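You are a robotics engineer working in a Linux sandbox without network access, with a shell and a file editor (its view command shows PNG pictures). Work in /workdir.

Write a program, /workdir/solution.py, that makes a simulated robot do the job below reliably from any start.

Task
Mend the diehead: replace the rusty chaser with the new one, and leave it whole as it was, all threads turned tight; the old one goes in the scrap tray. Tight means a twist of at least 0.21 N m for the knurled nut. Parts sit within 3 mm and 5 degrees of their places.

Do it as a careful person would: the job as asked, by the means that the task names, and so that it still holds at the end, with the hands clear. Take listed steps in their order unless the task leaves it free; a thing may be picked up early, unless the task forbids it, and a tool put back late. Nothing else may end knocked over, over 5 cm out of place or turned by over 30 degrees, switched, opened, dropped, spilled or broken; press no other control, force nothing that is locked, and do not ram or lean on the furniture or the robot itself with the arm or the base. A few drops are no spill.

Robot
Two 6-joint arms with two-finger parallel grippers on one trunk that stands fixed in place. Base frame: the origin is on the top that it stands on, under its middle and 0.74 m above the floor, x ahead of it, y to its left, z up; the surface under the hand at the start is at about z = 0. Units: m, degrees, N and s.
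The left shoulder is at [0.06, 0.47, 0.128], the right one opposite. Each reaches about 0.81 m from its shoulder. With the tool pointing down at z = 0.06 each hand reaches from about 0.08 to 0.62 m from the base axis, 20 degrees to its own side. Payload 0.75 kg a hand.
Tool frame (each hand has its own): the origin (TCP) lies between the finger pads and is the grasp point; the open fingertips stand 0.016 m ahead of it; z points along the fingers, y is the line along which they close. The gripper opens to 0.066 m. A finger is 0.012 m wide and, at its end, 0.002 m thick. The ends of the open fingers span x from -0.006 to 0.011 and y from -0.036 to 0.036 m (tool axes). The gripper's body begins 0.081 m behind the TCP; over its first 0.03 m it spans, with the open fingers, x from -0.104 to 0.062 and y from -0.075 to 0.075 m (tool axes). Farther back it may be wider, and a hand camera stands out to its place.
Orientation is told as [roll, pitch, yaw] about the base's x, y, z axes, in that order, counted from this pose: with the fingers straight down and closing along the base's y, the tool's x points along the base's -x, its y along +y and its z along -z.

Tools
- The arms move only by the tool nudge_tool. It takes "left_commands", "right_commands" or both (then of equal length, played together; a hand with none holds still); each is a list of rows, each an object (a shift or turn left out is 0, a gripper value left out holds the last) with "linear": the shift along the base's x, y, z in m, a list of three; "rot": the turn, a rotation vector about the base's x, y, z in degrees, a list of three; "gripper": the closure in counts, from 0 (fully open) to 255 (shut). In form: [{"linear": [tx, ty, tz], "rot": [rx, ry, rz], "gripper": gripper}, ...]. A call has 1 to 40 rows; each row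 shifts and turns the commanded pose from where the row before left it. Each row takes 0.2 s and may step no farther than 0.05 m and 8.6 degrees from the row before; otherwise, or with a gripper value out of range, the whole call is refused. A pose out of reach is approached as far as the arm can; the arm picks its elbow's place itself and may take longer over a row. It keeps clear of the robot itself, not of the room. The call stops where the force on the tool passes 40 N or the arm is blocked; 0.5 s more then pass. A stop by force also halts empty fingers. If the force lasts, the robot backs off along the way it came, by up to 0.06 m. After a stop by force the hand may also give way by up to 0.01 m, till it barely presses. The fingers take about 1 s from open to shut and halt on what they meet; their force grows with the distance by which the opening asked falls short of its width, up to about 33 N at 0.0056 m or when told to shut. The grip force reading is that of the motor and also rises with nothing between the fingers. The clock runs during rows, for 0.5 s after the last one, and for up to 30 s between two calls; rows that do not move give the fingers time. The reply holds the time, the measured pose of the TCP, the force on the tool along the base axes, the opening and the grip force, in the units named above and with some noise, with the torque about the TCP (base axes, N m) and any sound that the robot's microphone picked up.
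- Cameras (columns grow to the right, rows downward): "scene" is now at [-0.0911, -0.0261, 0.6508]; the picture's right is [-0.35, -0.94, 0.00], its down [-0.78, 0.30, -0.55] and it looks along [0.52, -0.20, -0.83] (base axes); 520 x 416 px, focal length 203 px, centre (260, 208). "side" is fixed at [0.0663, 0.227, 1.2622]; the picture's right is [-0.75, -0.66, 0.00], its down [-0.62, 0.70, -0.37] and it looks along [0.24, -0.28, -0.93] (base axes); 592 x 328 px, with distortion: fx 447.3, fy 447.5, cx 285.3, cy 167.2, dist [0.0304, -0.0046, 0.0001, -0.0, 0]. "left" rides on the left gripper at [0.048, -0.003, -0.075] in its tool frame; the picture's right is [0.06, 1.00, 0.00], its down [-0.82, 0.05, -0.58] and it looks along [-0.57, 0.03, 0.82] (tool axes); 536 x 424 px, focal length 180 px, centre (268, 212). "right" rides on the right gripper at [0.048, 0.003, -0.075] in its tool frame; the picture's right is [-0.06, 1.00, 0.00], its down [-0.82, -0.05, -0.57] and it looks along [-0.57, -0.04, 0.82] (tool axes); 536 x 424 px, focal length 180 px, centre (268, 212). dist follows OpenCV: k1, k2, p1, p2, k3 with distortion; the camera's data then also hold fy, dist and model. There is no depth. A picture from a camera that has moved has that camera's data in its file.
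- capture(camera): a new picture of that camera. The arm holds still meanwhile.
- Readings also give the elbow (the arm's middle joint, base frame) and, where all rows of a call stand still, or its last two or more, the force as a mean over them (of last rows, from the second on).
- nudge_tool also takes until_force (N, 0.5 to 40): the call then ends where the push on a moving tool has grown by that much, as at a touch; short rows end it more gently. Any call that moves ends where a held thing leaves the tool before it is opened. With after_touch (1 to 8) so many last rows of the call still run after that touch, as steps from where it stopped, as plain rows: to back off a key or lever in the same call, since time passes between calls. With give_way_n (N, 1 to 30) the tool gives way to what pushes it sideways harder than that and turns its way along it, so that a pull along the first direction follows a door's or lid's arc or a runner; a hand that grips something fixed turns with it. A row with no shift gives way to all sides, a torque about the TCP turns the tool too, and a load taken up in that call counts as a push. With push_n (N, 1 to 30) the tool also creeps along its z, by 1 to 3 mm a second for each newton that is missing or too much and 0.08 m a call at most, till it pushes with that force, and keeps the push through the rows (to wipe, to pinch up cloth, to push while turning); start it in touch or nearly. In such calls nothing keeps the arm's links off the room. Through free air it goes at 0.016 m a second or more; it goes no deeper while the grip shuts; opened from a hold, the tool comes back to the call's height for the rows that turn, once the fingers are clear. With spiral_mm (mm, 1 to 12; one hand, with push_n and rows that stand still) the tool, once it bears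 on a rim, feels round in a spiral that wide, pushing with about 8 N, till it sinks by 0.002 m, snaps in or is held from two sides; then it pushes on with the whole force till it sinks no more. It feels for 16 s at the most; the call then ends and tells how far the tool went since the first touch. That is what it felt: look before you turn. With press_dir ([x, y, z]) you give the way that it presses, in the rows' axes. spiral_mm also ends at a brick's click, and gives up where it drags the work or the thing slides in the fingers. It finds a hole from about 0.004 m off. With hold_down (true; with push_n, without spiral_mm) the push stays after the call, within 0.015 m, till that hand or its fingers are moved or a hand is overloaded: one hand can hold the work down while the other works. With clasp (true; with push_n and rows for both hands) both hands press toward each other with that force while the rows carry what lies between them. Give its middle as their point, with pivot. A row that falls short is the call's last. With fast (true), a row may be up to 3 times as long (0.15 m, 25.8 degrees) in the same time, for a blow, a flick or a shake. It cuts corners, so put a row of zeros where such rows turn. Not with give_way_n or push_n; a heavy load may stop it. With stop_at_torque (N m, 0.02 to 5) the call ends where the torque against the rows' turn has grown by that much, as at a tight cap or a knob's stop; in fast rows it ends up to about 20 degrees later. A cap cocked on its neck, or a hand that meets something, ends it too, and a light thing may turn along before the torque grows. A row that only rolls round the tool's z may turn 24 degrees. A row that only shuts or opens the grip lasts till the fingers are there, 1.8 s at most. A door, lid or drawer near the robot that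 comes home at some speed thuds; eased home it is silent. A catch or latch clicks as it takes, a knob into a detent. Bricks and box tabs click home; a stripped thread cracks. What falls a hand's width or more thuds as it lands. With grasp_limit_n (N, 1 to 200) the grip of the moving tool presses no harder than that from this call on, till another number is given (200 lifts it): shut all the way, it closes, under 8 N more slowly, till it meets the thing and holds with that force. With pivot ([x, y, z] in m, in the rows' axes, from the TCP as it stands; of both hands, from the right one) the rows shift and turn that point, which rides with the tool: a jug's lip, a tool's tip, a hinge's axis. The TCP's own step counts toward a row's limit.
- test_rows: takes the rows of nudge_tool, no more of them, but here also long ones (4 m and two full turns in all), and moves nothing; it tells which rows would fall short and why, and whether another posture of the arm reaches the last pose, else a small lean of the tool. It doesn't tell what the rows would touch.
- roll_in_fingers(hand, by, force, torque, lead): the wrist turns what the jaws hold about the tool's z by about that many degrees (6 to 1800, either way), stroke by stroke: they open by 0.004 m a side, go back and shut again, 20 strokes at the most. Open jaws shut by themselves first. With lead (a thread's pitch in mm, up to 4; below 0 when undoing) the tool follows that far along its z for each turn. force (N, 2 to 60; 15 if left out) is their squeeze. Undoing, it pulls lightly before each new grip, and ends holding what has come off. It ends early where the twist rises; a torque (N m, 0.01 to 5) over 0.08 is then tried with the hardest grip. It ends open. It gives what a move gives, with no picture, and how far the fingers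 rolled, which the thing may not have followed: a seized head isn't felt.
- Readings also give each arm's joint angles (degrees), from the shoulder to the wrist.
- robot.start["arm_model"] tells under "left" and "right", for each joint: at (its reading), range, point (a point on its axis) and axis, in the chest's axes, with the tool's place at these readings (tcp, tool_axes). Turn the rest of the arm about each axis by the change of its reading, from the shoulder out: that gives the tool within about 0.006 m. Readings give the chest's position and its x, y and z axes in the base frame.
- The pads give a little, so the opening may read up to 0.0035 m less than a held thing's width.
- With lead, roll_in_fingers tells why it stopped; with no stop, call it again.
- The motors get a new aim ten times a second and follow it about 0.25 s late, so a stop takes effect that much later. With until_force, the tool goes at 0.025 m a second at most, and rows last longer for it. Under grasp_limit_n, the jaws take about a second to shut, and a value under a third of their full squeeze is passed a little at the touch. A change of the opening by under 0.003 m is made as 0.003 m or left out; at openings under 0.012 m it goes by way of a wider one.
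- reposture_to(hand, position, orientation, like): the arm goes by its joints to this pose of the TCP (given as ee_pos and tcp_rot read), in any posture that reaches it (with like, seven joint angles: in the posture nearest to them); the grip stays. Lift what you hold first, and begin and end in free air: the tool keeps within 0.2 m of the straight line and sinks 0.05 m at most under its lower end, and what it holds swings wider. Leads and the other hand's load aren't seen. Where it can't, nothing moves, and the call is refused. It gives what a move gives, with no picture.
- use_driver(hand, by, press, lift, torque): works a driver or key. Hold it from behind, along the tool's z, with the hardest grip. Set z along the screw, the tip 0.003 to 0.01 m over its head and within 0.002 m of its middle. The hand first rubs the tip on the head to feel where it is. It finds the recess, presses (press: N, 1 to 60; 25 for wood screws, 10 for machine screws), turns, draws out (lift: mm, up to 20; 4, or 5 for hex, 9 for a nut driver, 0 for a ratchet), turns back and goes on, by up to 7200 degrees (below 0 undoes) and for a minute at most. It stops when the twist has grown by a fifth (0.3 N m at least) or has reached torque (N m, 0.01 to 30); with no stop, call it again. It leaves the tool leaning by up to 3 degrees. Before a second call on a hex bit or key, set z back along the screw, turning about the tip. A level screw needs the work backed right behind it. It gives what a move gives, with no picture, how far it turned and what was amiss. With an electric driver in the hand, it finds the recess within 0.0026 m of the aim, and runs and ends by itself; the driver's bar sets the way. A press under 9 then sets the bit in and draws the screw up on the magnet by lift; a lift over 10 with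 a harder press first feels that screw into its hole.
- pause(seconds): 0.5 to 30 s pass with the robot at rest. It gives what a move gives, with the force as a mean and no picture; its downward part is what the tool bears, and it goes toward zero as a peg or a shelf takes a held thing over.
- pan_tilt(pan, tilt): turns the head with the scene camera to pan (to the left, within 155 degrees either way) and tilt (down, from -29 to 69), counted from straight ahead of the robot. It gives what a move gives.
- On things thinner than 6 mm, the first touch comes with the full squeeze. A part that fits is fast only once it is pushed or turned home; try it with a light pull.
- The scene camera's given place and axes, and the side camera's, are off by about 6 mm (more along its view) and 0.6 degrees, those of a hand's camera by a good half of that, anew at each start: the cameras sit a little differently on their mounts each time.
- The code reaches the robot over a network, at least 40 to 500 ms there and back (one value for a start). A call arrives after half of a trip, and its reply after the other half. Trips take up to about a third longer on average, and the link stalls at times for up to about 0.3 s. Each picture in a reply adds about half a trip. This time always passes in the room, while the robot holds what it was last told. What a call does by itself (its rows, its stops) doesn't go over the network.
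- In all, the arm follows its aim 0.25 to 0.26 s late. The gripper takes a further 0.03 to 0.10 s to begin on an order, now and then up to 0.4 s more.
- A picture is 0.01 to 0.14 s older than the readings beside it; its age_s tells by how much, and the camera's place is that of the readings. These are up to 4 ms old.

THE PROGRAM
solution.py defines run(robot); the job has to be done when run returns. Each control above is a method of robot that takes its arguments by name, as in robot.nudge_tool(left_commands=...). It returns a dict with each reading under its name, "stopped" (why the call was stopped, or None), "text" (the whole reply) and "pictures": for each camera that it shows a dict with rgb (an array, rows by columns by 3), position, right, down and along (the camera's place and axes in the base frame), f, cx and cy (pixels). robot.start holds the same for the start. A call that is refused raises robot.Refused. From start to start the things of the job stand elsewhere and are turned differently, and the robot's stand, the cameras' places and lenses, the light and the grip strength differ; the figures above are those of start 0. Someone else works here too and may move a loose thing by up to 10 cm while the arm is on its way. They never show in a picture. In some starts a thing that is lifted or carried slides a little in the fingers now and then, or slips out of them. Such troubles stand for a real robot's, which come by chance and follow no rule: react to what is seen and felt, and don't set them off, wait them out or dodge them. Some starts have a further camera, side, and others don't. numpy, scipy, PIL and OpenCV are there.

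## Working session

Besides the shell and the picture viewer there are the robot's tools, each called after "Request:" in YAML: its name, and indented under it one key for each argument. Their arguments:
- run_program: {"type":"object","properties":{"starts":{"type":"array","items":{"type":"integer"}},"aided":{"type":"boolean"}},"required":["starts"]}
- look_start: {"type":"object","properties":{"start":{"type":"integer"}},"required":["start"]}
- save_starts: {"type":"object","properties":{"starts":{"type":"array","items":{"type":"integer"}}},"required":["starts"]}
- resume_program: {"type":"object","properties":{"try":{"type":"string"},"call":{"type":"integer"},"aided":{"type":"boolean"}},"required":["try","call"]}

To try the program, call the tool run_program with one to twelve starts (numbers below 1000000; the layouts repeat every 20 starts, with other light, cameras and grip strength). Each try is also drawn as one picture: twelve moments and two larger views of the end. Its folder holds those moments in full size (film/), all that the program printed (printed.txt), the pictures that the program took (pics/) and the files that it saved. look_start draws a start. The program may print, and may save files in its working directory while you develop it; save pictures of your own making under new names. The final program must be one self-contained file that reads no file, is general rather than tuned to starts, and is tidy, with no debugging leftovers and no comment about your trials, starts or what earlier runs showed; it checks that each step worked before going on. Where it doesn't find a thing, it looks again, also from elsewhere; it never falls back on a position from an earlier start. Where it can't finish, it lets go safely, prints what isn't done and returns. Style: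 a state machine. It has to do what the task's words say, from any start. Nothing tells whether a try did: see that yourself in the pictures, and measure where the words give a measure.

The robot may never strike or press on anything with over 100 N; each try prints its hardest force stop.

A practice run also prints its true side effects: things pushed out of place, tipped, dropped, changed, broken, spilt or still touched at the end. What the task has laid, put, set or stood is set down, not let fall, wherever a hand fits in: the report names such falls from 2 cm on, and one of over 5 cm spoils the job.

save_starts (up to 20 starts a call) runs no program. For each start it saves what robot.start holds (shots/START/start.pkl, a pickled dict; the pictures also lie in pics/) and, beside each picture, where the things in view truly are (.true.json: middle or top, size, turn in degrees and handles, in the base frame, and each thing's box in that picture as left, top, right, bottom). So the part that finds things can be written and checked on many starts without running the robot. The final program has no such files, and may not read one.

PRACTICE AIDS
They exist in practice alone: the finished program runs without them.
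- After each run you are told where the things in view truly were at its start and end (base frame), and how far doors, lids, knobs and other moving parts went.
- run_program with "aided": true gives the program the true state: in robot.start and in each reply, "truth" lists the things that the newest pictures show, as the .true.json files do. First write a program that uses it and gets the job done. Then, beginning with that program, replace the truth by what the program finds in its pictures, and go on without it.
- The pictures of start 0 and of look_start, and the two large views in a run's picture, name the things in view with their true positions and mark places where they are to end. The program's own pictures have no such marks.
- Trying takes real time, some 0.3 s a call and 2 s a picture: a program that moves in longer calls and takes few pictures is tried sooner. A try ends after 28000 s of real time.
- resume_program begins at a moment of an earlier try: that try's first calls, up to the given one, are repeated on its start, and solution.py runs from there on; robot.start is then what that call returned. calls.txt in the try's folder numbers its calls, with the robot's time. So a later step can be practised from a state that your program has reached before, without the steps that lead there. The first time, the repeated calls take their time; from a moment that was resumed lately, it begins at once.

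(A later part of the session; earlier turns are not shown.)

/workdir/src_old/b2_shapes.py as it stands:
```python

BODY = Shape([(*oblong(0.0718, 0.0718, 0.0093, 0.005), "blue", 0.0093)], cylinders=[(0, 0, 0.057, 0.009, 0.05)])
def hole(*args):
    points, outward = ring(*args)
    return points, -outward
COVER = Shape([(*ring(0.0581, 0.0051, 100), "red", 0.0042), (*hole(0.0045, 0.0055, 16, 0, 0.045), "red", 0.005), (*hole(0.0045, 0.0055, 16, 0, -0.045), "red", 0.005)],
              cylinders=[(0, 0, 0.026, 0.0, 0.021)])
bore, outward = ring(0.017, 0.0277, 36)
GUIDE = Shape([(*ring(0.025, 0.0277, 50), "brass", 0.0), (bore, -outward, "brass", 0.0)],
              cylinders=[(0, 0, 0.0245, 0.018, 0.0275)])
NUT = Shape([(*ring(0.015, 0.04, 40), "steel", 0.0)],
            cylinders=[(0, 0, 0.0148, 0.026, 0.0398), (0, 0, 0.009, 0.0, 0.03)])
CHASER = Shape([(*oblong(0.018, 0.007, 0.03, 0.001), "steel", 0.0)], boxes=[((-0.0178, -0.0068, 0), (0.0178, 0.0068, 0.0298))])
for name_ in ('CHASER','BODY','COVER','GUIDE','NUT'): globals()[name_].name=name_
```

View /workdir/v/a.png

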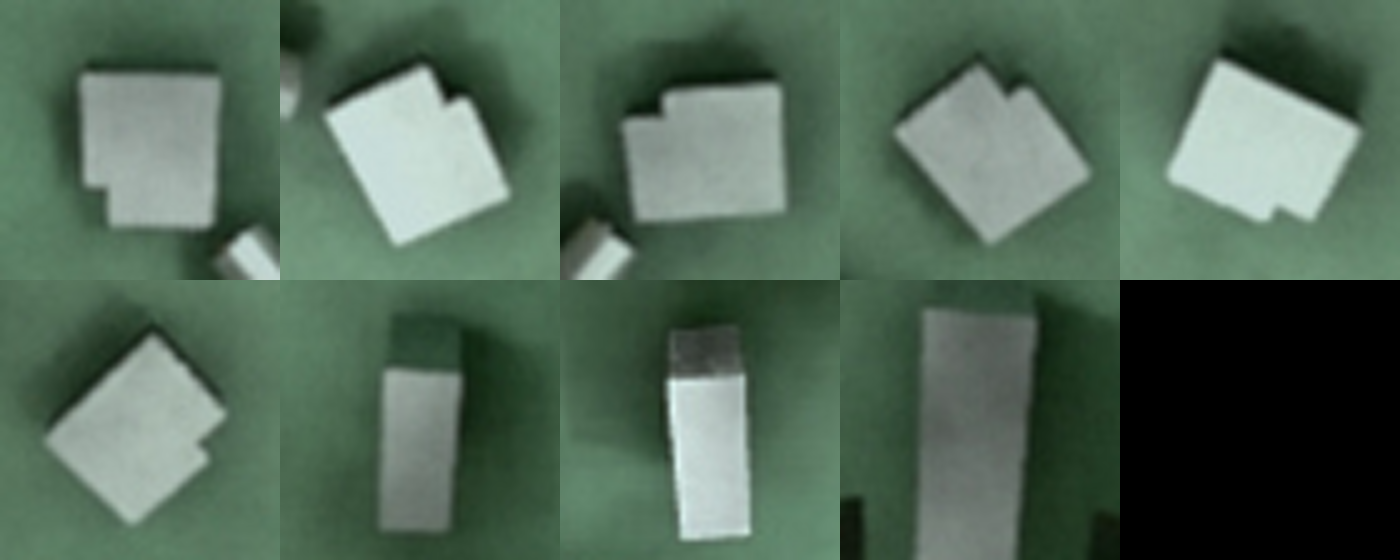

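```bash
cd /workdir && ls && wc -l src/*.py && cat mk.sh && cat stress.txt && cat src/a_geom.py
```

```text
D.pkl
__pycache__
an1.py
an2.py
an3.py
an4.py
ed.py
fr.py
lg.sh
mk.sh
off.py
pics
raw.py
resume.txt
runs
shots
show.py
solution.py
src
src_old
src_v1
start0
stress.txt
t1.py
t10.py
t11.py
t12.py
t13.py
t14.py
t15.py
t2.py
t3.py
t4.py
t5.py
t6.py
t7.py
t8.py
t9.py
tri.py
util.py
v
vis0.py
vis1.py
   146 src/a_geom.py
   117 src/b2_shapes.py
   100 src/b3_search.py
   323 src/b_vision.py
   366 src/c_hand.py
   522 src/d_bench.py
   191 src/dbg.py
   222 src/e_job.py
  1987 total
# mk.sh [final]
if [ "$1" = final ]; then cat src/a_geom.py src/b_vision.py src/b2_shapes.py src/b3_search.py src/c_hand.py src/d_bench.py src/e_job.py > solution.py
else cat src/a_geom.py src/b_vision.py src/b2_shapes.py src/b3_search.py src/c_hand.py src/d_bench.py src/e_job.py src/dbg.py > solution.py; fi
python3 -m py_compile solution.py; python3 -m pyflakes solution.py 2>/dev/null | head
{
0.3403: [('remove_nuts','left nut','lift',(-0.01,0.015,0.003),(0,0,0)), ('fit_guide','pipe guide','lift',(0,0,0.02),(45,0,0))],
0.3239: [('scrap_rusty_chaser','rusty chaser','lift',(0,0,0.012),(0,0,0)), ('fit_nuts','right nut','lift',(0,0,0.02),(0,35,0))],
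0.3339: [('fit_new_chaser','new chaser','lift',(0,0,0.02),(30,20,0))],
0.282: [('remove_guide','pipe guide','lift',(0.008,0,0.012),(0,0,0)), ('remove_cover','cover','lift',(0.003,0.003,0.012),(0,0,0))],
}
"""Mend the die head: swap its rusty chaser for the new one and put it together again.

Each hand calibrates itself against the die head with its own camera. All poses are 4 x 4
matrices in the die head's frame (origin on the bench under its middle, the studs on the
y axis) unless said otherwise. Lengths are in metres, angles in radians.
"""

from collections import Counter
from contextlib import suppress
from itertools import product

import cv2
import numpy as np
from scipy.spatial.transform import Rotation

# ---------------------------------------------------------------- geometry

UP = np.array([0.0, 0.0, 1.0])
FINGERS_DOWN = np.diag([-1.0, 1.0, -1.0])


def frame(rot=None, pos=(0.0, 0.0, 0.0)):
    m = np.eye(4)
    if rot is not None:
        m[:3, :3] = rot
    m[:3, 3] = pos
    return m


def inverse(m):
    return frame(m[:3, :3].T, -m[:3, :3].T @ m[:3, 3])


def apply(m, points):
    return np.asarray(points, float) @ m[:3, :3].T + m[:3, 3]


def turn(vector):
    return cv2.Rodrigues(np.asarray(vector, float))[0]


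def turn_of(rot):
    return Rotation.from_matrix(rot).as_rotvec()


def nudged(m, twist):
    """The pose m, shifted by twist[:3] and turned about its own origin by twist[3:]."""
    return frame(turn(twist[3:]) @ m[:3, :3], m[:3, 3] + twist[:3])


def gap(a, b):
    """The twist that takes pose b to pose a."""
    return np.r_[a[:3, 3] - b[:3, 3], turn_of(a[:3, :3] @ b[:3, :3].T)]


def raised(m, dz):
    return frame(m[:3, :3], m[:3, 3] + dz * UP)


def upright(x, y, z=0.0, yaw=0.0):
    return frame(turn(UP * yaw), (x, y, z))


def pointing_down(x, y, z, yaw=0.0):
    return frame(turn(UP * yaw) @ FINGERS_DOWN, (x, y, z))


def yaw_of(m):
    return np.arctan2(-m[0, 1], m[1, 1])


def heading(vector):
    return np.arctan2(vector[1], vector[0])


def tilt_of(m):
    return np.arccos(np.clip(m[..., 2, 2], -1.0, 1.0))


def wrap(angle, period=2 * np.pi):
    return (angle + period / 2) % period - period / 2


def norm(v):
    return float(np.linalg.norm(v))


def ramp(x, low, high):
    return np.clip((x - low) / (high - low), 0.0, 1.0)


class Chain:
    """Nominal kinematics of one arm, in the base frame."""

    JOINTS = [0, 1, 3, 4, 5, 6]

    def __init__(self, start, side):
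        model = start["arm_model"][side]
        chest = frame(np.array(start["chest axes"], float).T, start["chest position"])
        self.at = np.radians(model["at"])[self.JOINTS]
        self.limits = np.radians(model["range"])[self.JOINTS]
        self.points = apply(chest, model["point"])[self.JOINTS]
        axes = np.array(model["axis"])[self.JOINTS] @ chest[:3, :3].T
        self.axes = axes / np.linalg.norm(axes, axis=1)[:, None]
        tool = Rotation.from_matrix(np.array(model["tool_axes"]).T).as_matrix()
        self.tool = chest @ frame(tool, model["tcp"])
        self.roll_sense = np.sign(self.axes[5] @ self.tool[:3, 2])

    def forward(self, q):
        """Tool pose and Jacobian at the joint angles q."""
        m, axes, points = np.eye(4), np.zeros((6, 3)), np.zeros((6, 3))
        for j in range(6):
            axes[j] = m[:3, :3] @ self.axes[j]
            points[j] = m[:3, :3] @ self.points[j] + m[:3, 3]
            rot = turn(self.axes[j] * (q[j] - self.at[j]))
            m = m @ frame(rot, self.points[j] - rot @ self.points[j])
        m = m @ self.tool
        return m, np.vstack([np.cross(axes, m[:3, 3] - points).T, axes.T])

    def guess(self, goal):
        """Joint angles with the elbow up that face a tool pose."""
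        swing = wrap(heading(goal[:3, 3] - self.points[0]) - heading(self.points[4] - self.points[0]))
        q = np.array([self.at[0] + swing * self.axes[0, 2], 0.4, 1.3, 0.0, 1.5, 0.0])
        q[5] = self.roll_sense * heading(self.forward(q)[0][:3, :3].T @ goal[:3, 0])
        return q

    def solve(self, goal, q=None):
        """Joint angles (near q, if given) for a tool pose, or None if there are none."""
        q = self.guess(goal) if q is None else np.array(q, float)
        for _ in range(25):
            m, jac = self.forward(q)
            error = gap(goal, m)
            if np.abs(error).max() < 1e-5:
                return q
            step = np.linalg.solve(jac.T @ jac + 1e-5 * np.eye(6), jac.T @ error)
            q += step * min(1.0, 0.4 / np.abs(step).max())
            q[2] = max(q[2], 0.25)
        return None

    def refine(self, pose, q):
        """Coarse joint readings, sharpened by the finer reading of the tool's pose."""
        m, jac = self.forward(q)
        weight = np.array([1e8] * 3 + [1e6] * 3)
        lhs = jac.T @ (weight[:, None] * jac) + 3e5 * np.eye(6)
        return q + np.linalg.solve(lhs, jac.T @ (weight * gap(pose, m)))
```

```bash
cd /workdir && cat src/b_vision.py
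```

```text
# ---------------------------------------------------------------- pictures

MAT_COLOUR = np.array([95.0, 130.0, 103.0])


def likeness(kind, rgb):
    """How much (0 to 1) balanced colours look like a material."""
    r, g, b = rgb[..., 0], rgb[..., 1], rgb[..., 2]
    total = r + g + b + 20
    green, blue = g / (r + 1), b / (r + 1)
    if kind == "red":
        return ramp((r - 1.55 * g) / total, -0.03, 0.06) * ramp(r, 25, 45)
    if kind == "blue":
        return ramp((b - np.maximum(g, r)) / total, 0.02, 0.08)
    if kind == "brass":
        return (ramp((g - b) / total, 0.05, 0.1) * ramp((r - g) / total, 0.0, 0.04)
                * ramp(green, 0.45, 0.6) * ramp(total, 95, 135))
    if kind == "rust":
        return ramp(-green, -0.82, -0.7) * ramp(green - blue, 0.06, 0.14) * ramp(r, 35, 55)
    if kind == "yellow":
        return ramp(green - blue, 0.3, 0.45) * ramp(-green, -1.15, -1.02) * ramp(r, 35, 60)
    if kind == "steel":
        return ramp(-(abs(r - g) + abs(g - b)) / total, -0.09, -0.045) * ramp(total, 100, 160)
    if kind == "mat":
        hue = np.hypot(r / (g + 1) - MAT_COLOUR[0] / MAT_COLOUR[1], b / (g + 1) - MAT_COLOUR[2] / MAT_COLOUR[1])
        return ramp(-hue, -0.2, -0.12) * ramp(g, 35, 55)
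    return ramp(-total, -130, -80)


def backdrop(kind, rgb):
    """How much colours look like what a part of that material may be seen against."""
    return np.max([likeness(other, rgb) for other in {"mat", "red", "blue", "yellow", "dark"} - {kind}], axis=0)


def sample(image, pixels):
    pixels = pixels.astype(np.float32)
    return cv2.remap(image, pixels[..., 0], pixels[..., 1], cv2.INTER_LINEAR, borderMode=cv2.BORDER_REPLICATE)


class Picture:
    """A camera picture whose colours are balanced on the green bench mat."""

    def __init__(self, shot):
        rgb = shot["rgb"].astype(np.float32)
        r, g, b = rgb[::3, ::3].reshape(-1, 3).T
        mat = (g > 1.12 * r) & (g > 1.03 * b) & (g > 40) & (r > 0.5 * g) & (b > 0.5 * g)
        if mat.sum() > 200:
            rgb *= (MAT_COLOUR / [np.median(c[mat]) for c in (r, g, b)]).astype(np.float32)
        self.rgb = rgb
        self.f = shot["f"]
        self.centre = np.array([shot["cx"], shot["cy"]]) - 0.5
        axes = np.array([shot["right"], shot["down"], shot["along"]]).T
        self.read_pose = frame(Rotation.from_matrix(axes).as_matrix(), shot["position"])
        self.pose = self.read_pose
        self.covered = np.zeros(rgb.shape[:2], bool)

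    def project(self, points):
        local = (np.asarray(points) - self.pose[:3, 3]) @ self.pose[:3, :3]
        return self.f * local[..., :2] / np.maximum(local[..., 2:], 1e-3) + self.centre

    def within(self, pixels, margin=4):
        return ((pixels > margin) & (pixels < np.array(self.rgb.shape[1::-1]) - 1 - margin)).all(-1)

    def shows(self, pixels):
        """Whether the pixels lie in the picture and clear of the fingers."""
        shown = self.within(pixels)
        at = np.round(pixels[shown]).astype(int)
        shown[shown] = ~self.covered[at[:, 1], at[:, 0]]
        return shown

    def material(self, kind, points):
        """How much each point of a grid looks like a material; 0 where it is out of sight."""
        pixels = self.project(points)
        return likeness(kind, sample(self.rgb, pixels)) * self.shows(pixels)

    def fitness(self, shape, pose, margin):
        """How clearly (up to 1) the shape's material ends at its outline, if it stands at pose."""
        inside, outside = self.material(shape.kind, apply(pose, shape.borders(margin))).mean(axis=1)
        return inside - outside

    def silhouette(self, corners):
        """Mask of the pixels that the convex body with these corners covers."""
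        mask = np.zeros(self.covered.shape, np.uint8)
        pixels = np.round(np.clip(self.project(corners), -999, 1999)).astype(np.int32)
        return cv2.fillConvexPoly(mask, cv2.convexHull(pixels), 1)

    def span(self, shape):
        """About how many pixels long the shape looks."""
        return np.hypot(2 * shape.radius, shape.height) * self.f / self.pose[2, 3]

    def relief(self, parts):
        """For each pixel, the height at which it meets one of the parts (else 0), and that part's material."""
        eye, pixels = self.pose[:3, 3], np.dstack(np.indices(self.covered.shape)[::-1])
        rays = np.dstack([(pixels - self.centre) / self.f, np.ones(self.covered.shape)]) @ self.pose[:3, :3].T
        heights, kinds = np.zeros(self.covered.shape, np.float32), np.full(self.covered.shape, "", object)
        for part in parts:
            corners = apply(part.pose, np.vstack(part.shape.corners))
            mask = (self.silhouette(corners) > 0) & (rays[..., 2] < -0.1)
            levels = np.arange(corners[:, 2].max() - 0.0003, corners[:, 2].min(), -0.0015)
            points = eye + (rays[mask] / rays[mask][:, 2:])[:, None] * (levels - eye[2])[:, None]
            tops = np.zeros_like(heights)
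            tops[mask] = (levels * (part.shape.distance(apply(inverse(part.pose), points)) < 0)).max(axis=1)
            kinds[tops > heights] = part.shape.kind
            heights = np.maximum(heights, tops)
        return heights, kinds

    def clues(self, shape, known):
        """For each pixel, above 0 if it may show the shape and below if not, and the height of what may hide it.

        The clue is 0 where a finger or the top of a known part accounts for the pixel.
        """
        heights, kinds = self.relief(known)
        level = heights == cv2.dilate(heights, np.ones((3, 3), np.uint8))
        explained = cv2.dilate(np.uint8(level & (kinds == shape.kind)), np.ones((5, 5), np.uint8)) > 0
        own = likeness(shape.kind, self.rgb)
        clues = own - (1 - own) * (0.1 + 0.7 * backdrop(shape.kind, self.rgb))
        clues = np.where(explained, np.minimum(clues, 0), clues) * ~self.covered
        _, patches, stats, _ = cv2.connectedComponentsWithStats(np.uint8(clues > 0), connectivity=4)
        too_large = stats[patches, cv2.CC_STAT_AREA] > 2 * self.span(shape) ** 2
        clues[too_large] = np.minimum(clues[too_large], -0.2)
        return np.dstack([np.pad(clues[1:-1, 1:-1], 1), heights]).astype(np.float32)

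    def sets_off(self, shape, pose):
        """Whether mat, tray or die head surround the shape's silhouette, if it is at pose."""
        solid = self.silhouette(apply(pose, np.vstack(shape.corners)))
        distance = cv2.distanceTransform(1 - solid, cv2.DIST_L2, 3)
        band = (distance > 2) & (distance < 5)
        return band.any() and backdrop(shape.kind, self.rgb[band]).mean() > 0.6

    def search(self, shape, centre, radius, floor=0.0, cell=0.0015, least=0.4):
        """The likeliest upright poses of a shape that stands at the height floor, best first."""
        steps = np.arange(-radius - shape.radius, radius + shape.radius, cell)
        x, y = np.meshgrid(centre[0] + steps, centre[1] + steps)
        seen = self.material(shape.kind, np.dstack([x, y, np.full_like(x, floor + shape.points[0, 2])]))
        seen = cv2.GaussianBlur(seen.astype(np.float32), (0, 0), 0.6)
        margin = 0.03 * shape.radius + 1.4 * cell
        half = int((shape.radius + margin) / cell) + 2
        yaws = np.arange(0, shape.period, 1.5 * cell / shape.radius) if shape.period else [0.0]
        scores = []
        for yaw in yaws:
            stencil = np.zeros((2 * half + 1,) * 2, np.float32)
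            for sign, border in zip((1, -1), apply(upright(0, 0, 0, yaw), shape.borders(margin))):
                at = np.round(border[:, :2] / cell).astype(int) + half
                np.add.at(stencil, (at[:, 1], at[:, 0]), sign / len(border))
            scores.append(cv2.filter2D(seen, -1, stencil, borderType=cv2.BORDER_CONSTANT))
        best, score = np.argmax(scores, axis=0), np.max(scores, axis=0)
        score[np.hypot(x - centre[0], y - centre[1]) > radius] = 0
        poses = []
        while len(poses) < 6 and score.max() > least:
            at = np.unravel_index(score.argmax(), score.shape)
            poses.append(upright(x[at], y[at], floor, yaws[best[at]]))
            score[np.hypot(x - x[at], y - y[at]) < 1.5 * shape.radius] = 0
        return poses

    def find_edges(self, pixels, normals, kind, reach):
        """Along each outward normal, the offset at which the material ends, and whether it does."""
        steps = np.arange(-reach - 4, reach + 4.01, 0.5)
        profile = sample(self.rgb, pixels[:, None] + steps[None, :, None] * normals[:, None])
        inside = likeness(kind, profile)

        def window(values, first, last):
            return np.mean([values[:, 8 + k:len(steps) - 8 + k] for k in range(first, last + 1)], axis=0)

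        contrast = np.linalg.norm(window(profile, 1, 2) - window(profile, -2, -1), axis=2)
        beyond = window(inside, 2, 6) * (0.4 if kind == "steel" else 0.95)
        score = (window(inside, -6, -2) * (1 - beyond) * np.sqrt(np.minimum(contrast, 60))
                 * (1 + contrast / 500) * (contrast > 8) * np.exp(-0.5 * (steps[8:-8] / (0.8 * reach)) ** 2))
        rows, best = np.arange(len(pixels)), score.argmax(axis=1)
        near = profile[rows[:, None], best[:, None] + 8 + np.arange(-5, 6)]
        first = near[:, :2].mean(axis=1)
        change = near[:, -2:].mean(axis=1) - first
        share = ((near - first[:, None]) * change[:, None]).sum(2) / ((change ** 2).sum(1)[:, None] + 1e-6)
        offsets = steps[8:-8][best] + 0.5 * (5.5 - np.clip(share, 0, 1).sum(axis=1))
        return offsets, (score[rows, best] > 1.0) & self.within(pixels + offsets[:, None] * normals)


# ---------------------------------------------------------------- models of the parts

def ring(radius, z, count, x=0.0, y=0.0):
    angles = np.linspace(0, 2 * np.pi, count, endpoint=False)
    out = np.c_[np.cos(angles), np.sin(angles), np.zeros(count)]
    return np.array([x, y, z]) + radius * out, out


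def hole(*where):
    points, outward = ring(*where)
    return points, -outward


def oblong(half_x, half_y, z, spacing):
    points, normals = [], []
    for out, half, span in (((1, 0), half_x, half_y), ((-1, 0), half_x, half_y),
                            ((0, 1), half_y, half_x), ((0, -1), half_y, half_x)):
        out = np.array([*out, 0.0])
        along = np.linspace(-1, 1, int(2 * span / spacing) + 2)[1:-1, None] * span
        points.append(out * half + along * np.cross(UP, out) + z * UP)
        normals.append(np.tile(out, (len(along), 1)))
    return np.vstack(points), np.vstack(normals)


class Shape:
    """Upright solids of one material, less a bore and slots, and their level outlines.

    An outline is (points, outward normals, depth). Where the wall under it faces the camera, its
    silhouette lies lower by that depth, or is of no use if that is nan. The shape looks the same
    again after a turn of period, or is round if that is 0. It can rest at the tilts rests (degrees).
    """

    def __init__(self, kind, period, outlines, cylinders=(), boxes=(), bore=0.0, slots=(), rests=(0, 180)):
        self.kind, self.period, self.rests = kind, period, np.radians(rests)
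        self.cylinders, self.boxes, self.bore, self.slots = cylinders, boxes, bore, slots
        self.points = np.vstack([o[0] for o in outlines])
        self.normals = np.vstack([o[1] for o in outlines])
        self.depths = np.concatenate([np.broadcast_to(o[2], len(o[0])) for o in outlines])
        self.corners = [np.array(list(product(*zip(low, high)))) for low, high in boxes]
        self.corners += [np.vstack([ring(radius, z, 24, x, y)[0] for z in (low, high)])
                         for x, y, radius, low, high in cylinders]
        self.radius = np.linalg.norm(self.points[:, :2], axis=1).max()
        self.height = np.vstack(self.corners)[:, 2].max()
        self.middle = upright(0, 0, self.height / 2)

    def borders(self, margin):
        """Points just inside and just outside the outlines."""
        return np.array([self.points - margin * self.normals, self.points + margin * self.normals])

    def edges(self, eye):
        """Points, tangents and outward directions of the outlines as seen from eye."""
        drop = np.where(((eye - self.points) * self.normals).sum(axis=1) > 0, self.depths, 0.0)
        sure = ~np.isnan(drop)
        return (self.points - np.outer(drop, UP))[sure], np.cross(UP, self.normals[sure]), self.normals[sure]

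    def distance(self, points):
        """About how far each point lies outside the solids; below 0 if it is inside."""
        x, y, z = np.moveaxis(points, -1, 0)
        apart = [np.maximum(np.hypot(x - a, y - b) - radius, np.maximum(low - z, z - high))
                 for a, b, radius, low, high in self.cylinders]
        apart += [np.maximum(low - points, points - high).max(axis=-1) for low, high in self.boxes]
        hollows = [0.001 - shape.distance(apply(inverse(pose), points)) for shape, pose in self.slots]
        hollows += [self.bore - np.hypot(x, y)] if self.bore else []
        return np.max([np.min(apart, axis=0), *hollows], axis=0)

    def skin(self, count):
        """Points spread evenly over the outer surface, and the normals there."""
        reach = np.array([self.radius, self.radius, self.height / 2]) + 0.001
        points = self.middle[:3, 3] + reach * np.random.default_rng(0).uniform(-1, 1, (1000 * count, 3))
        points = points[np.abs(self.distance(points)) < 0.0005]
        apart = self.distance(points)
        normals = np.stack([(self.distance(points + 1e-7 * e) - apart) / 1e-7 for e in np.eye(3)], axis=1)
        points -= apart[:, None] * normals
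        order = np.lexsort([heading(points.T), np.round(points[:, 2] / 0.005), np.round(normals[:, 2])])
        order = order[(points * normals)[order, :2].sum(axis=1) > -1e-4]
        chosen = order[np.linspace(0, len(order) - 1, count).astype(int)]
        return points[chosen], normals[chosen]

    def resting(self, rot, x, y):
        """The pose with that rotation in which it rests on the bench with its middle over x, y."""
        pose = frame(rot, (x, y, 0.0)) @ inverse(self.middle)
        return raised(pose, -apply(pose, np.vstack(self.corners))[:, 2].min())

    def hides(self, eye, points):
        """Whether the solids stand between the eye and each point."""
        ray = eye - points
        ray[np.abs(ray) < 1e-9] = 1e-9
        hidden = np.zeros(len(points), bool)
        for x, y, radius, low, high in self.cylinders:
            rel = points[:, :2] - (x, y)
            a, b = (ray[:, :2] ** 2).sum(1), (rel * ray[:, :2]).sum(1)
            square = b * b - a * ((rel ** 2).sum(1) - radius ** 2)
            root = np.sqrt(np.maximum(square, 0))
            levels = np.sort((np.array([low, high]) - points[:, 2:]) / ray[:, 2:], axis=1)
            enter = np.maximum((-b - root) / a, levels[:, 0])
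            leave = np.minimum((-b + root) / a, levels[:, 1])
            hidden |= (square > 0) & (leave > np.maximum(enter, 0.06))
        for low, high in self.boxes:
            ends = np.sort([(np.array(low) - points) / ray, (np.array(high) - points) / ray], axis=0)
            hidden |= ends[1].min(axis=1) > np.maximum(ends[0].max(axis=1), 0.06)
        return hidden


class Fingers:
    """The straight silhouette edges of the two fingers at an opening, in the tool frame."""

    kind = "dark"
    LINES = np.array([[[0.01829, 0.0236, -0.03429], [0.00797, 0.00197, 0.01614]],
                      [[0.00773, -0.00012, 0.01505], [-0.00038, -0.00004, 0.01544]],
                      [[-0.00195, 0.00014, 0.01442], [-0.02567, 0.00671, -0.05124]]])

    def __init__(self, width):
        self.width = width
        self.lines = [(self.LINES + (0, width / 2, 0)) * (1, side, 1) for side in (1, -1)]
        points, tangents, outward = [], [], []
        for side, lines in zip((1, -1), self.lines):
            for (a, b), shares in zip(lines, (np.linspace(0.05, 0.95, 20), np.linspace(0.3, 0.7, 4),
                                              np.linspace(0.05, 0.95, 24))):
                points.append(a + shares[:, None] * (b - a))
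                tangents.append(np.tile((b - a) / norm(b - a), (len(shares), 1)))
                outward.append(tangents[-1] * side)
        self.points, self.tangents, self.sense = np.vstack(points), np.vstack(tangents), np.vstack(outward)

    def edges(self, eye):
        return self.points, self.tangents, np.cross(self.points - eye, self.sense)

    def hides(self, eye, points):
        return np.zeros(len(points), bool)

    def bulk(self):
        """Points all over the fingers' ends."""
        along, across, through = np.meshgrid(np.linspace(0, 1, 12), np.linspace(0, 1, 4), (0, 1))
        x = -0.003 - 0.017 * along + across * (0.012 + 0.027 * along)
        y = self.width / 2 + through * (0.002 + 0.022 * along)
        return np.vstack([np.stack([x, side * y, 0.0155 - 0.05 * along], axis=-1).reshape(-1, 3) for side in (1, -1)])

    def shadow(self, picture, tool):
        """Mask of the pixels that the fingers cover, with a small margin."""
        mask = np.zeros(picture.rgb.shape[:2], np.uint8)
        for side, lines in zip((1, -1), self.lines):
            outer, tip, inner, root = picture.project(apply(tool, [lines[0, 0], *lines[1], lines[2, 1]]))
            bulge = outer + (0, -12)
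            corners = [bulge + (600 * side, -30), bulge, outer, tip, inner, inner + 3 * (root - inner),
                       root + (600 * side, 600)]
            cv2.fillPoly(mask, [np.round(corners).astype(np.int32)], 1)
        return cv2.dilate(mask, cv2.getStructuringElement(cv2.MORPH_ELLIPSE, (7, 7))) > 0
```

```bash
cd /workdir && cat src/b2_shapes.py src/b3_search.py
```

```text
class Grip:
    """How a part is held: its width there, the opening to come with, the height held and the tool's headings."""

    def __init__(self, width, opening, height, offset, yaws):
        self.width, self.opening, self.height, self.offset = width, opening, height, offset
        self.yaws = np.radians(yaws)

    def tool(self, yaw, lean=0.0, ahead=0.01):
        """The tool's pose in the part's frame, leaning about the held point, which lies ahead of the TCP."""
        leaning = pointing_down(0, 0, self.height, yaw) @ frame(turn((0, lean, 0)))
        return leaning @ frame(None, (-self.offset, 0, -ahead))


class Part:
    """A shape at a pose: in the die head's frame or, while a hand holds it, in the tool's.

    The first of its grips is the usual one; the others are for when it has fallen over.
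    It starts to enter its seat at the height entry above it.
    """

    def __init__(self, name, shape, grips=(None,), seat=None, entry=0.0):
        self.name, self.shape, self.grips, self.grip = name, shape, grips, grips[0]
        self.seat, self.pose, self.seated, self.entry = seat, seat, seat is not None, entry
        self.hand = None
        self.lost = self.oriented = self.done = False
        self.shown = self.matched = 0

    @property
    def place(self):
        """Its pose in the die head's frame, held or not."""
        return self.hand.pose @ self.pose if self.hand else self.pose

    @property
    def middle(self):
        return (self.place @ self.shape.middle)[:3, 3]

    @property
    def stands(self):
        """Whether it stands upright on the bench."""
        return tilt_of(self.pose) < 0.2 and self.pose[2, 3] < 0.006

    @property
    def near_seat(self):
        """Whether it is on its way straight into its seat, or in it."""
        return (self.seat is not None and tilt_of(self.place) < 0.12
                and norm(gap(self.place, self.seat)[:2]) < 0.004
                and -0.004 < self.place[2, 3] - self.seat[2, 3] < self.entry + 0.002)

    @property
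    def recognised(self):
        """Whether most of its outline was found in the last picture."""
        return self.matched > max(0.45 * self.shown, 0.2 * len(self.shape.points))

    def turned_like(self, pose):
        """Of the upright poses that look the same as pose, the one that is turned most like the part."""
        change = wrap(yaw_of(pose) - yaw_of(self.pose), self.shape.period) if self.shape.period else 0.0
        return upright(*pose[:3, 3], yaw_of(self.pose) + change)


def chaser_shape(kind, side_depth, end_depth):
    points, normals = oblong(0.018, 0.007, 0.03, 0.001)
    return Shape(kind, np.pi, [(points, normals, np.where(normals[:, 0] == 0, side_depth, end_depth))],
                 boxes=[((-0.018, -0.007, 0), (0.018, 0.007, 0.03))], rests=(0, 90, 180))


# A chaser's x axis points out of the die head, so its teeth are on its -x end.
SLOTS = [upright(0, 0, 0, np.radians(yaw)) @ upright(0.034, 0, 0.03) for yaw in (45, 135, 225, 315)]
STUD_TOP = 0.074

CHASER, RUSTY_CHASER = chaser_shape("steel", 0.0, np.nan), chaser_shape("rust", 0.03, 0.03)
BODY = Shape("blue", np.pi / 2, [(*oblong(0.0718, 0.0718, 0.0093, 0.005), 0.0093)],
             boxes=[((-0.0718, -0.0718, 0), (0.0718, 0.0718, 0.0093))], cylinders=[(0, 0, 0.057, 0.009, 0.046)],
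             bore=0.021, slots=[(CHASER, slot) for slot in SLOTS])
STUDS = Shape("steel", np.pi, [(*ring(0.09, 0.0, 4), 0.0)],
              cylinders=[(0, y, 0.004, 0.046, STUD_TOP) for y in (0.045, -0.045)]
              + [(x, y, 0.008, 0.009, 0.016) for x, y in product((0.058, -0.058), repeat=2)])
COVER = Shape("red", np.pi, [(*ring(0.0581, 0.0051, 100), 0.0042), (*hole(0.0045, 0.0055, 16, 0, 0.045), 0.005),
                             (*hole(0.0045, 0.0055, 16, 0, -0.045), 0.005)],
              cylinders=[(0, 0, 0.058, 0.0, 0.0055), (0, 0, 0.026, 0.0, 0.021)], bore=0.021)
GUIDE = Shape("brass", 0, [(*ring(0.025, 0.0277, 50), 0.0), (*hole(0.017, 0.0277, 36), 0.0)],
              cylinders=[(0, 0, 0.025, 0.018, 0.028), (0, 0, 0.02, 0.0, 0.028)], bore=0.017, rests=(0, 75, 180))
NUT = Shape("steel", 0, [(*ring(0.015, 0.04, 40), 0.0)],
            cylinders=[(0, 0, 0.0148, 0.027, 0.04), (0, 0, 0.008, 0.0, 0.04)],
            slots=[(STUDS, upright(0, -0.045, -0.066))], rests=(0, 76, 180))
TRAY = Shape("yellow", np.pi, [(*oblong(0.065, 0.05, 0.03, 0.005), 0.0)],
             boxes=[((x - 0.0015, -0.05, 0), (x + 0.0015, 0.05, 0.03)) for x in (0.0635, -0.0635)]
             + [((-0.065, y - 0.0015, 0), (0.065, y + 0.0015, 0.03)) for y in (0.0485, -0.0485)]
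             + [((-0.065, -0.05, 0), (0.065, 0.05, 0.004))])
DIE_HEAD_HULL = np.vstack([ring(0.105, 0.0, 24)[0], ring(0.07, 0.11, 24)[0]])
GRIPPER_BODY = np.array(list(product(np.linspace(-0.11, 0.068, 16), np.linspace(-0.08, 0.08, 15), (-0.075, -0.11))))

WIDE_OPEN = 0.066
ALL_ROUND = range(0, 360, 30)
COVER_GRIPS = [Grip(0.052, WIDE_OPEN, 0.015, 0.001, (90, -90)), Grip(0.052, WIDE_OPEN, 0.015, 0.003, ALL_ROUND)]
GUIDE_GRIPS = [Grip(0.05, WIDE_OPEN, 0.026, 0.001, (90, -90)), Grip(0.05, WIDE_OPEN, 0.022, 0.003, ALL_ROUND),
               Grip(0.04, 0.06, 0.007, 0.003, ALL_ROUND)]
NUT_GRIPS = [Grip(0.03, 0.048, 0.026, 0.0, ALL_ROUND), Grip(0.03, 0.046, 0.0335, 0.003, ALL_ROUND),
             Grip(0.016, 0.032, 0.012, 0.003, ALL_ROUND), Grip(0.016, 0.024, 0.009, 0.008, ALL_ROUND),
             Grip(0.016, 0.024, 0.009, -0.002, ALL_ROUND)]
CHASER_GRIPS = [Grip(0.014, 0.026, 0.025, 0.003, (180, 0)), Grip(0.014, 0.028, 0.018, 0.003, (180, 0)),
                Grip(0.036, 0.052, 0.018, 0.003, (90, -90))]

LEANS = (0.0, 0.12, -0.12, 0.24, -0.24, 0.36, -0.36, 0.5, -0.5)
SWINGS = (0.0, 1.2, 2.4, -1.2, -2.4)
STROKE = 5.0
TIGHT = 0.42
TRAY_FLOOR = 0.004
TRAY_PLACES = ((0, 0), (0.025, 0.012), (-0.025, 0.012), (0.025, -0.012), (-0.025, -0.012))

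# How far a part may be from where it is thought to be: shifts, then turns.
FIXED = np.zeros(6)
ON_BENCH = np.array([0.005, 0.005, 0.0, 0.0, 0.0, 0.1])
ON_STUD = np.array([0.0, 0.0, 0.003, 0.0, 0.0, 0.0])
IN_SEAT = np.array([0.0005, 0.0005, 0.003, 0.03, 0.03, 0.02])
IN_HAND = np.array([0.0006, 0.0003, 0.003, 0.005, 0.06, 0.01])


# ---------------------------------------------------------------- finding parts in pictures

def apart_from(parts, points):
    """How far each point lies from the nearest of the parts."""
    distances = [part.shape.distance(apply(inverse(part.pose), points)) for part in parts]
    return np.min([np.ones(points.shape[:-1]), *distances], axis=0)


class Survey:
    """Pictures from several sides, in which a fallen part is sought in any pose that the known parts leave it."""

    def __init__(self, shape, pictures, known):
        self.shape, self.known = shape, known
        self.views = [(picture, picture.clues(shape, known)) for picture in pictures]
        points, self.normals = shape.skin(300)
        self.points = points - shape.middle[:3, 3]
        self.random = np.random.default_rng(0)
        self.sights = Rotation.from_quat(self.random.normal(size=(600, 4))).apply(UP)
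        self.exposed = np.array([~shape.hides(points + 0.02 * sight, points + 0.0005 * self.normals)
                                 for sight in self.sights])

    def spots(self, centre, radius, possible):
        """Possible points where the pictures agree on a patch of the shape's material, best first."""
        steps = np.arange(-radius, radius, 0.005)
        floor = np.dstack([*np.meshgrid(centre[0] + steps, centre[1] + steps), np.zeros((len(steps),) * 2)])
        levels = np.arange(0.01, 0.12, 0.006)
        grid = np.vstack([floor + level * UP for level in levels])
        score = np.zeros(grid.shape[:2])
        for picture, clues in self.views:
            blurred = cv2.GaussianBlur(clues[..., 0], (0, 0), 0.12 * picture.span(self.shape))
            score += np.clip(sample(blurred + 0.5 * (clues[..., 0] != 0), picture.project(grid)), -0.2, 0.9)
        room = np.minimum(apart_from(self.known, grid), grid[..., 2])
        score *= (room > 0) & (room < self.shape.height) & np.tile(possible(floor), (len(levels), 1))
        spots = []
        while len(spots) < 6 and score.max() > 0.8:
            spots.append(grid[np.unravel_index(score.argmax(), score.shape)])
            score[np.linalg.norm(grid - spots[-1], axis=-1) < self.shape.radius + 0.02] = 0
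        return spots

    def evidence(self, rots, points, spot):
        """For each pose, the clues summed over the pixels that should show its material, and their number.

        Bright metal is sure to show its own colour only where it mirrors what is above it.
        """
        total, area = np.zeros(len(rots)), np.zeros(len(rots))
        rise = rots[:, 2] @ self.normals.T
        for picture, clues in self.views:
            eye = picture.pose[:3, 3]
            sight = (eye - spot) / norm(eye - spot)
            facing = np.maximum(sight @ rots @ self.normals.T, 0)
            weight = facing * self.exposed[np.argmax(sight @ rots @ self.sights.T, axis=1)]
            weight *= (0.2 / (eye[2] - points[..., 2])) ** 2
            seen, hidden_below = np.moveaxis(sample(clues, picture.project(points)), -1, 0)
            seen = seen * (points[..., 2] > hidden_below - 0.003)
            if self.shape.kind in ("steel", "brass"):
                weight *= np.maximum(ramp(2 * facing * rise - sight[2], 0.1, 0.5), np.where(seen > 0, 0.7, 0.25))
            total += (weight * seen).sum(axis=1)
            area += (weight * (seen != 0)).sum(axis=1)
        return total, area

    def unrest(self, rots, points, near):
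        """How far each pose is from one at rest: sunk into something, afloat, unsupported or off balance."""
        apart, lowered = (apart_from(near, points - drop * UP).min(axis=1) for drop in (0.0, 0.004))
        floor = points[..., 2].min(axis=1)
        clear = np.minimum(apart, floor)
        support = clear - np.minimum(lowered, floor - 0.004)
        askew = np.abs(tilt_of(rots)[:, None] - self.shape.rests).min(axis=1) * ramp(apart, 0.002, 0.005)
        return 60 * np.abs(clear) + 0.2 * ramp(-support, -0.0015, 0.0) + 0.5 * askew

    def refine(self, spot):
        """The resting pose near a spot that explains most of the clues, its score, and how well they fill it.

        Random poses are bred for a while, the best of each band of tilt among themselves.
        """
        near = [part for part in self.known if norm(part.pose[:2, 3] - spot[:2]) < part.shape.radius + 0.09]
        rots = Rotation.from_quat(self.random.normal(size=(3000, 4))).as_matrix()
        seen = self.random.choice(self.points, len(rots)) * self.random.uniform(size=(len(rots), 1))
        middles = spot - np.einsum("nij,nj->ni", rots, seen)
        for size in np.geomspace(1, 0.08, 22):
            points = self.points @ rots.transpose(0, 2, 1) + middles[:, None]
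            total, area = self.evidence(rots, points, spot)
            score = total / (0.2 * len(self.points) * len(self.views)) - (1.1 - size) * self.unrest(rots, points, near)
            order = np.argsort(-score)
            pose = frame(rots[order[0]], middles[order[0]]) @ inverse(self.shape.middle)
            fill = total[order[0]] / (area[order[0]] + 0.03 * len(self.points))
            bands = np.digitize(tilt_of(rots[order]), np.radians([25, 60, 115, 160]))
            best = np.concatenate([order[bands == band][:8] for band in range(5)])
            brood = np.tile(best, 12)
            jolt = size * self.random.normal(size=(len(brood), 6)) * (np.arange(len(brood)) >= len(best))[:, None]
            rots = Rotation.from_rotvec(0.3 * jolt[:, :3]).as_matrix() @ rots[brood]
            middles = middles[brood] + 0.005 * jolt[:, 3:]
        return pose, score.max(), fill

    def find(self, centre, radius, possible):
        """The poses in which the pictures show the shape over possible points near centre, best first."""
        found = sorted((self.refine(spot) for spot in self.spots(centre, radius, possible)), key=lambda fit: -fit[1])
        return [pose for pose, score, fill in found if score > 0.06 and fill > 0.24
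                and np.mean([picture.sets_off(self.shape, pose) for picture, _ in self.views]) > 0.5]
```

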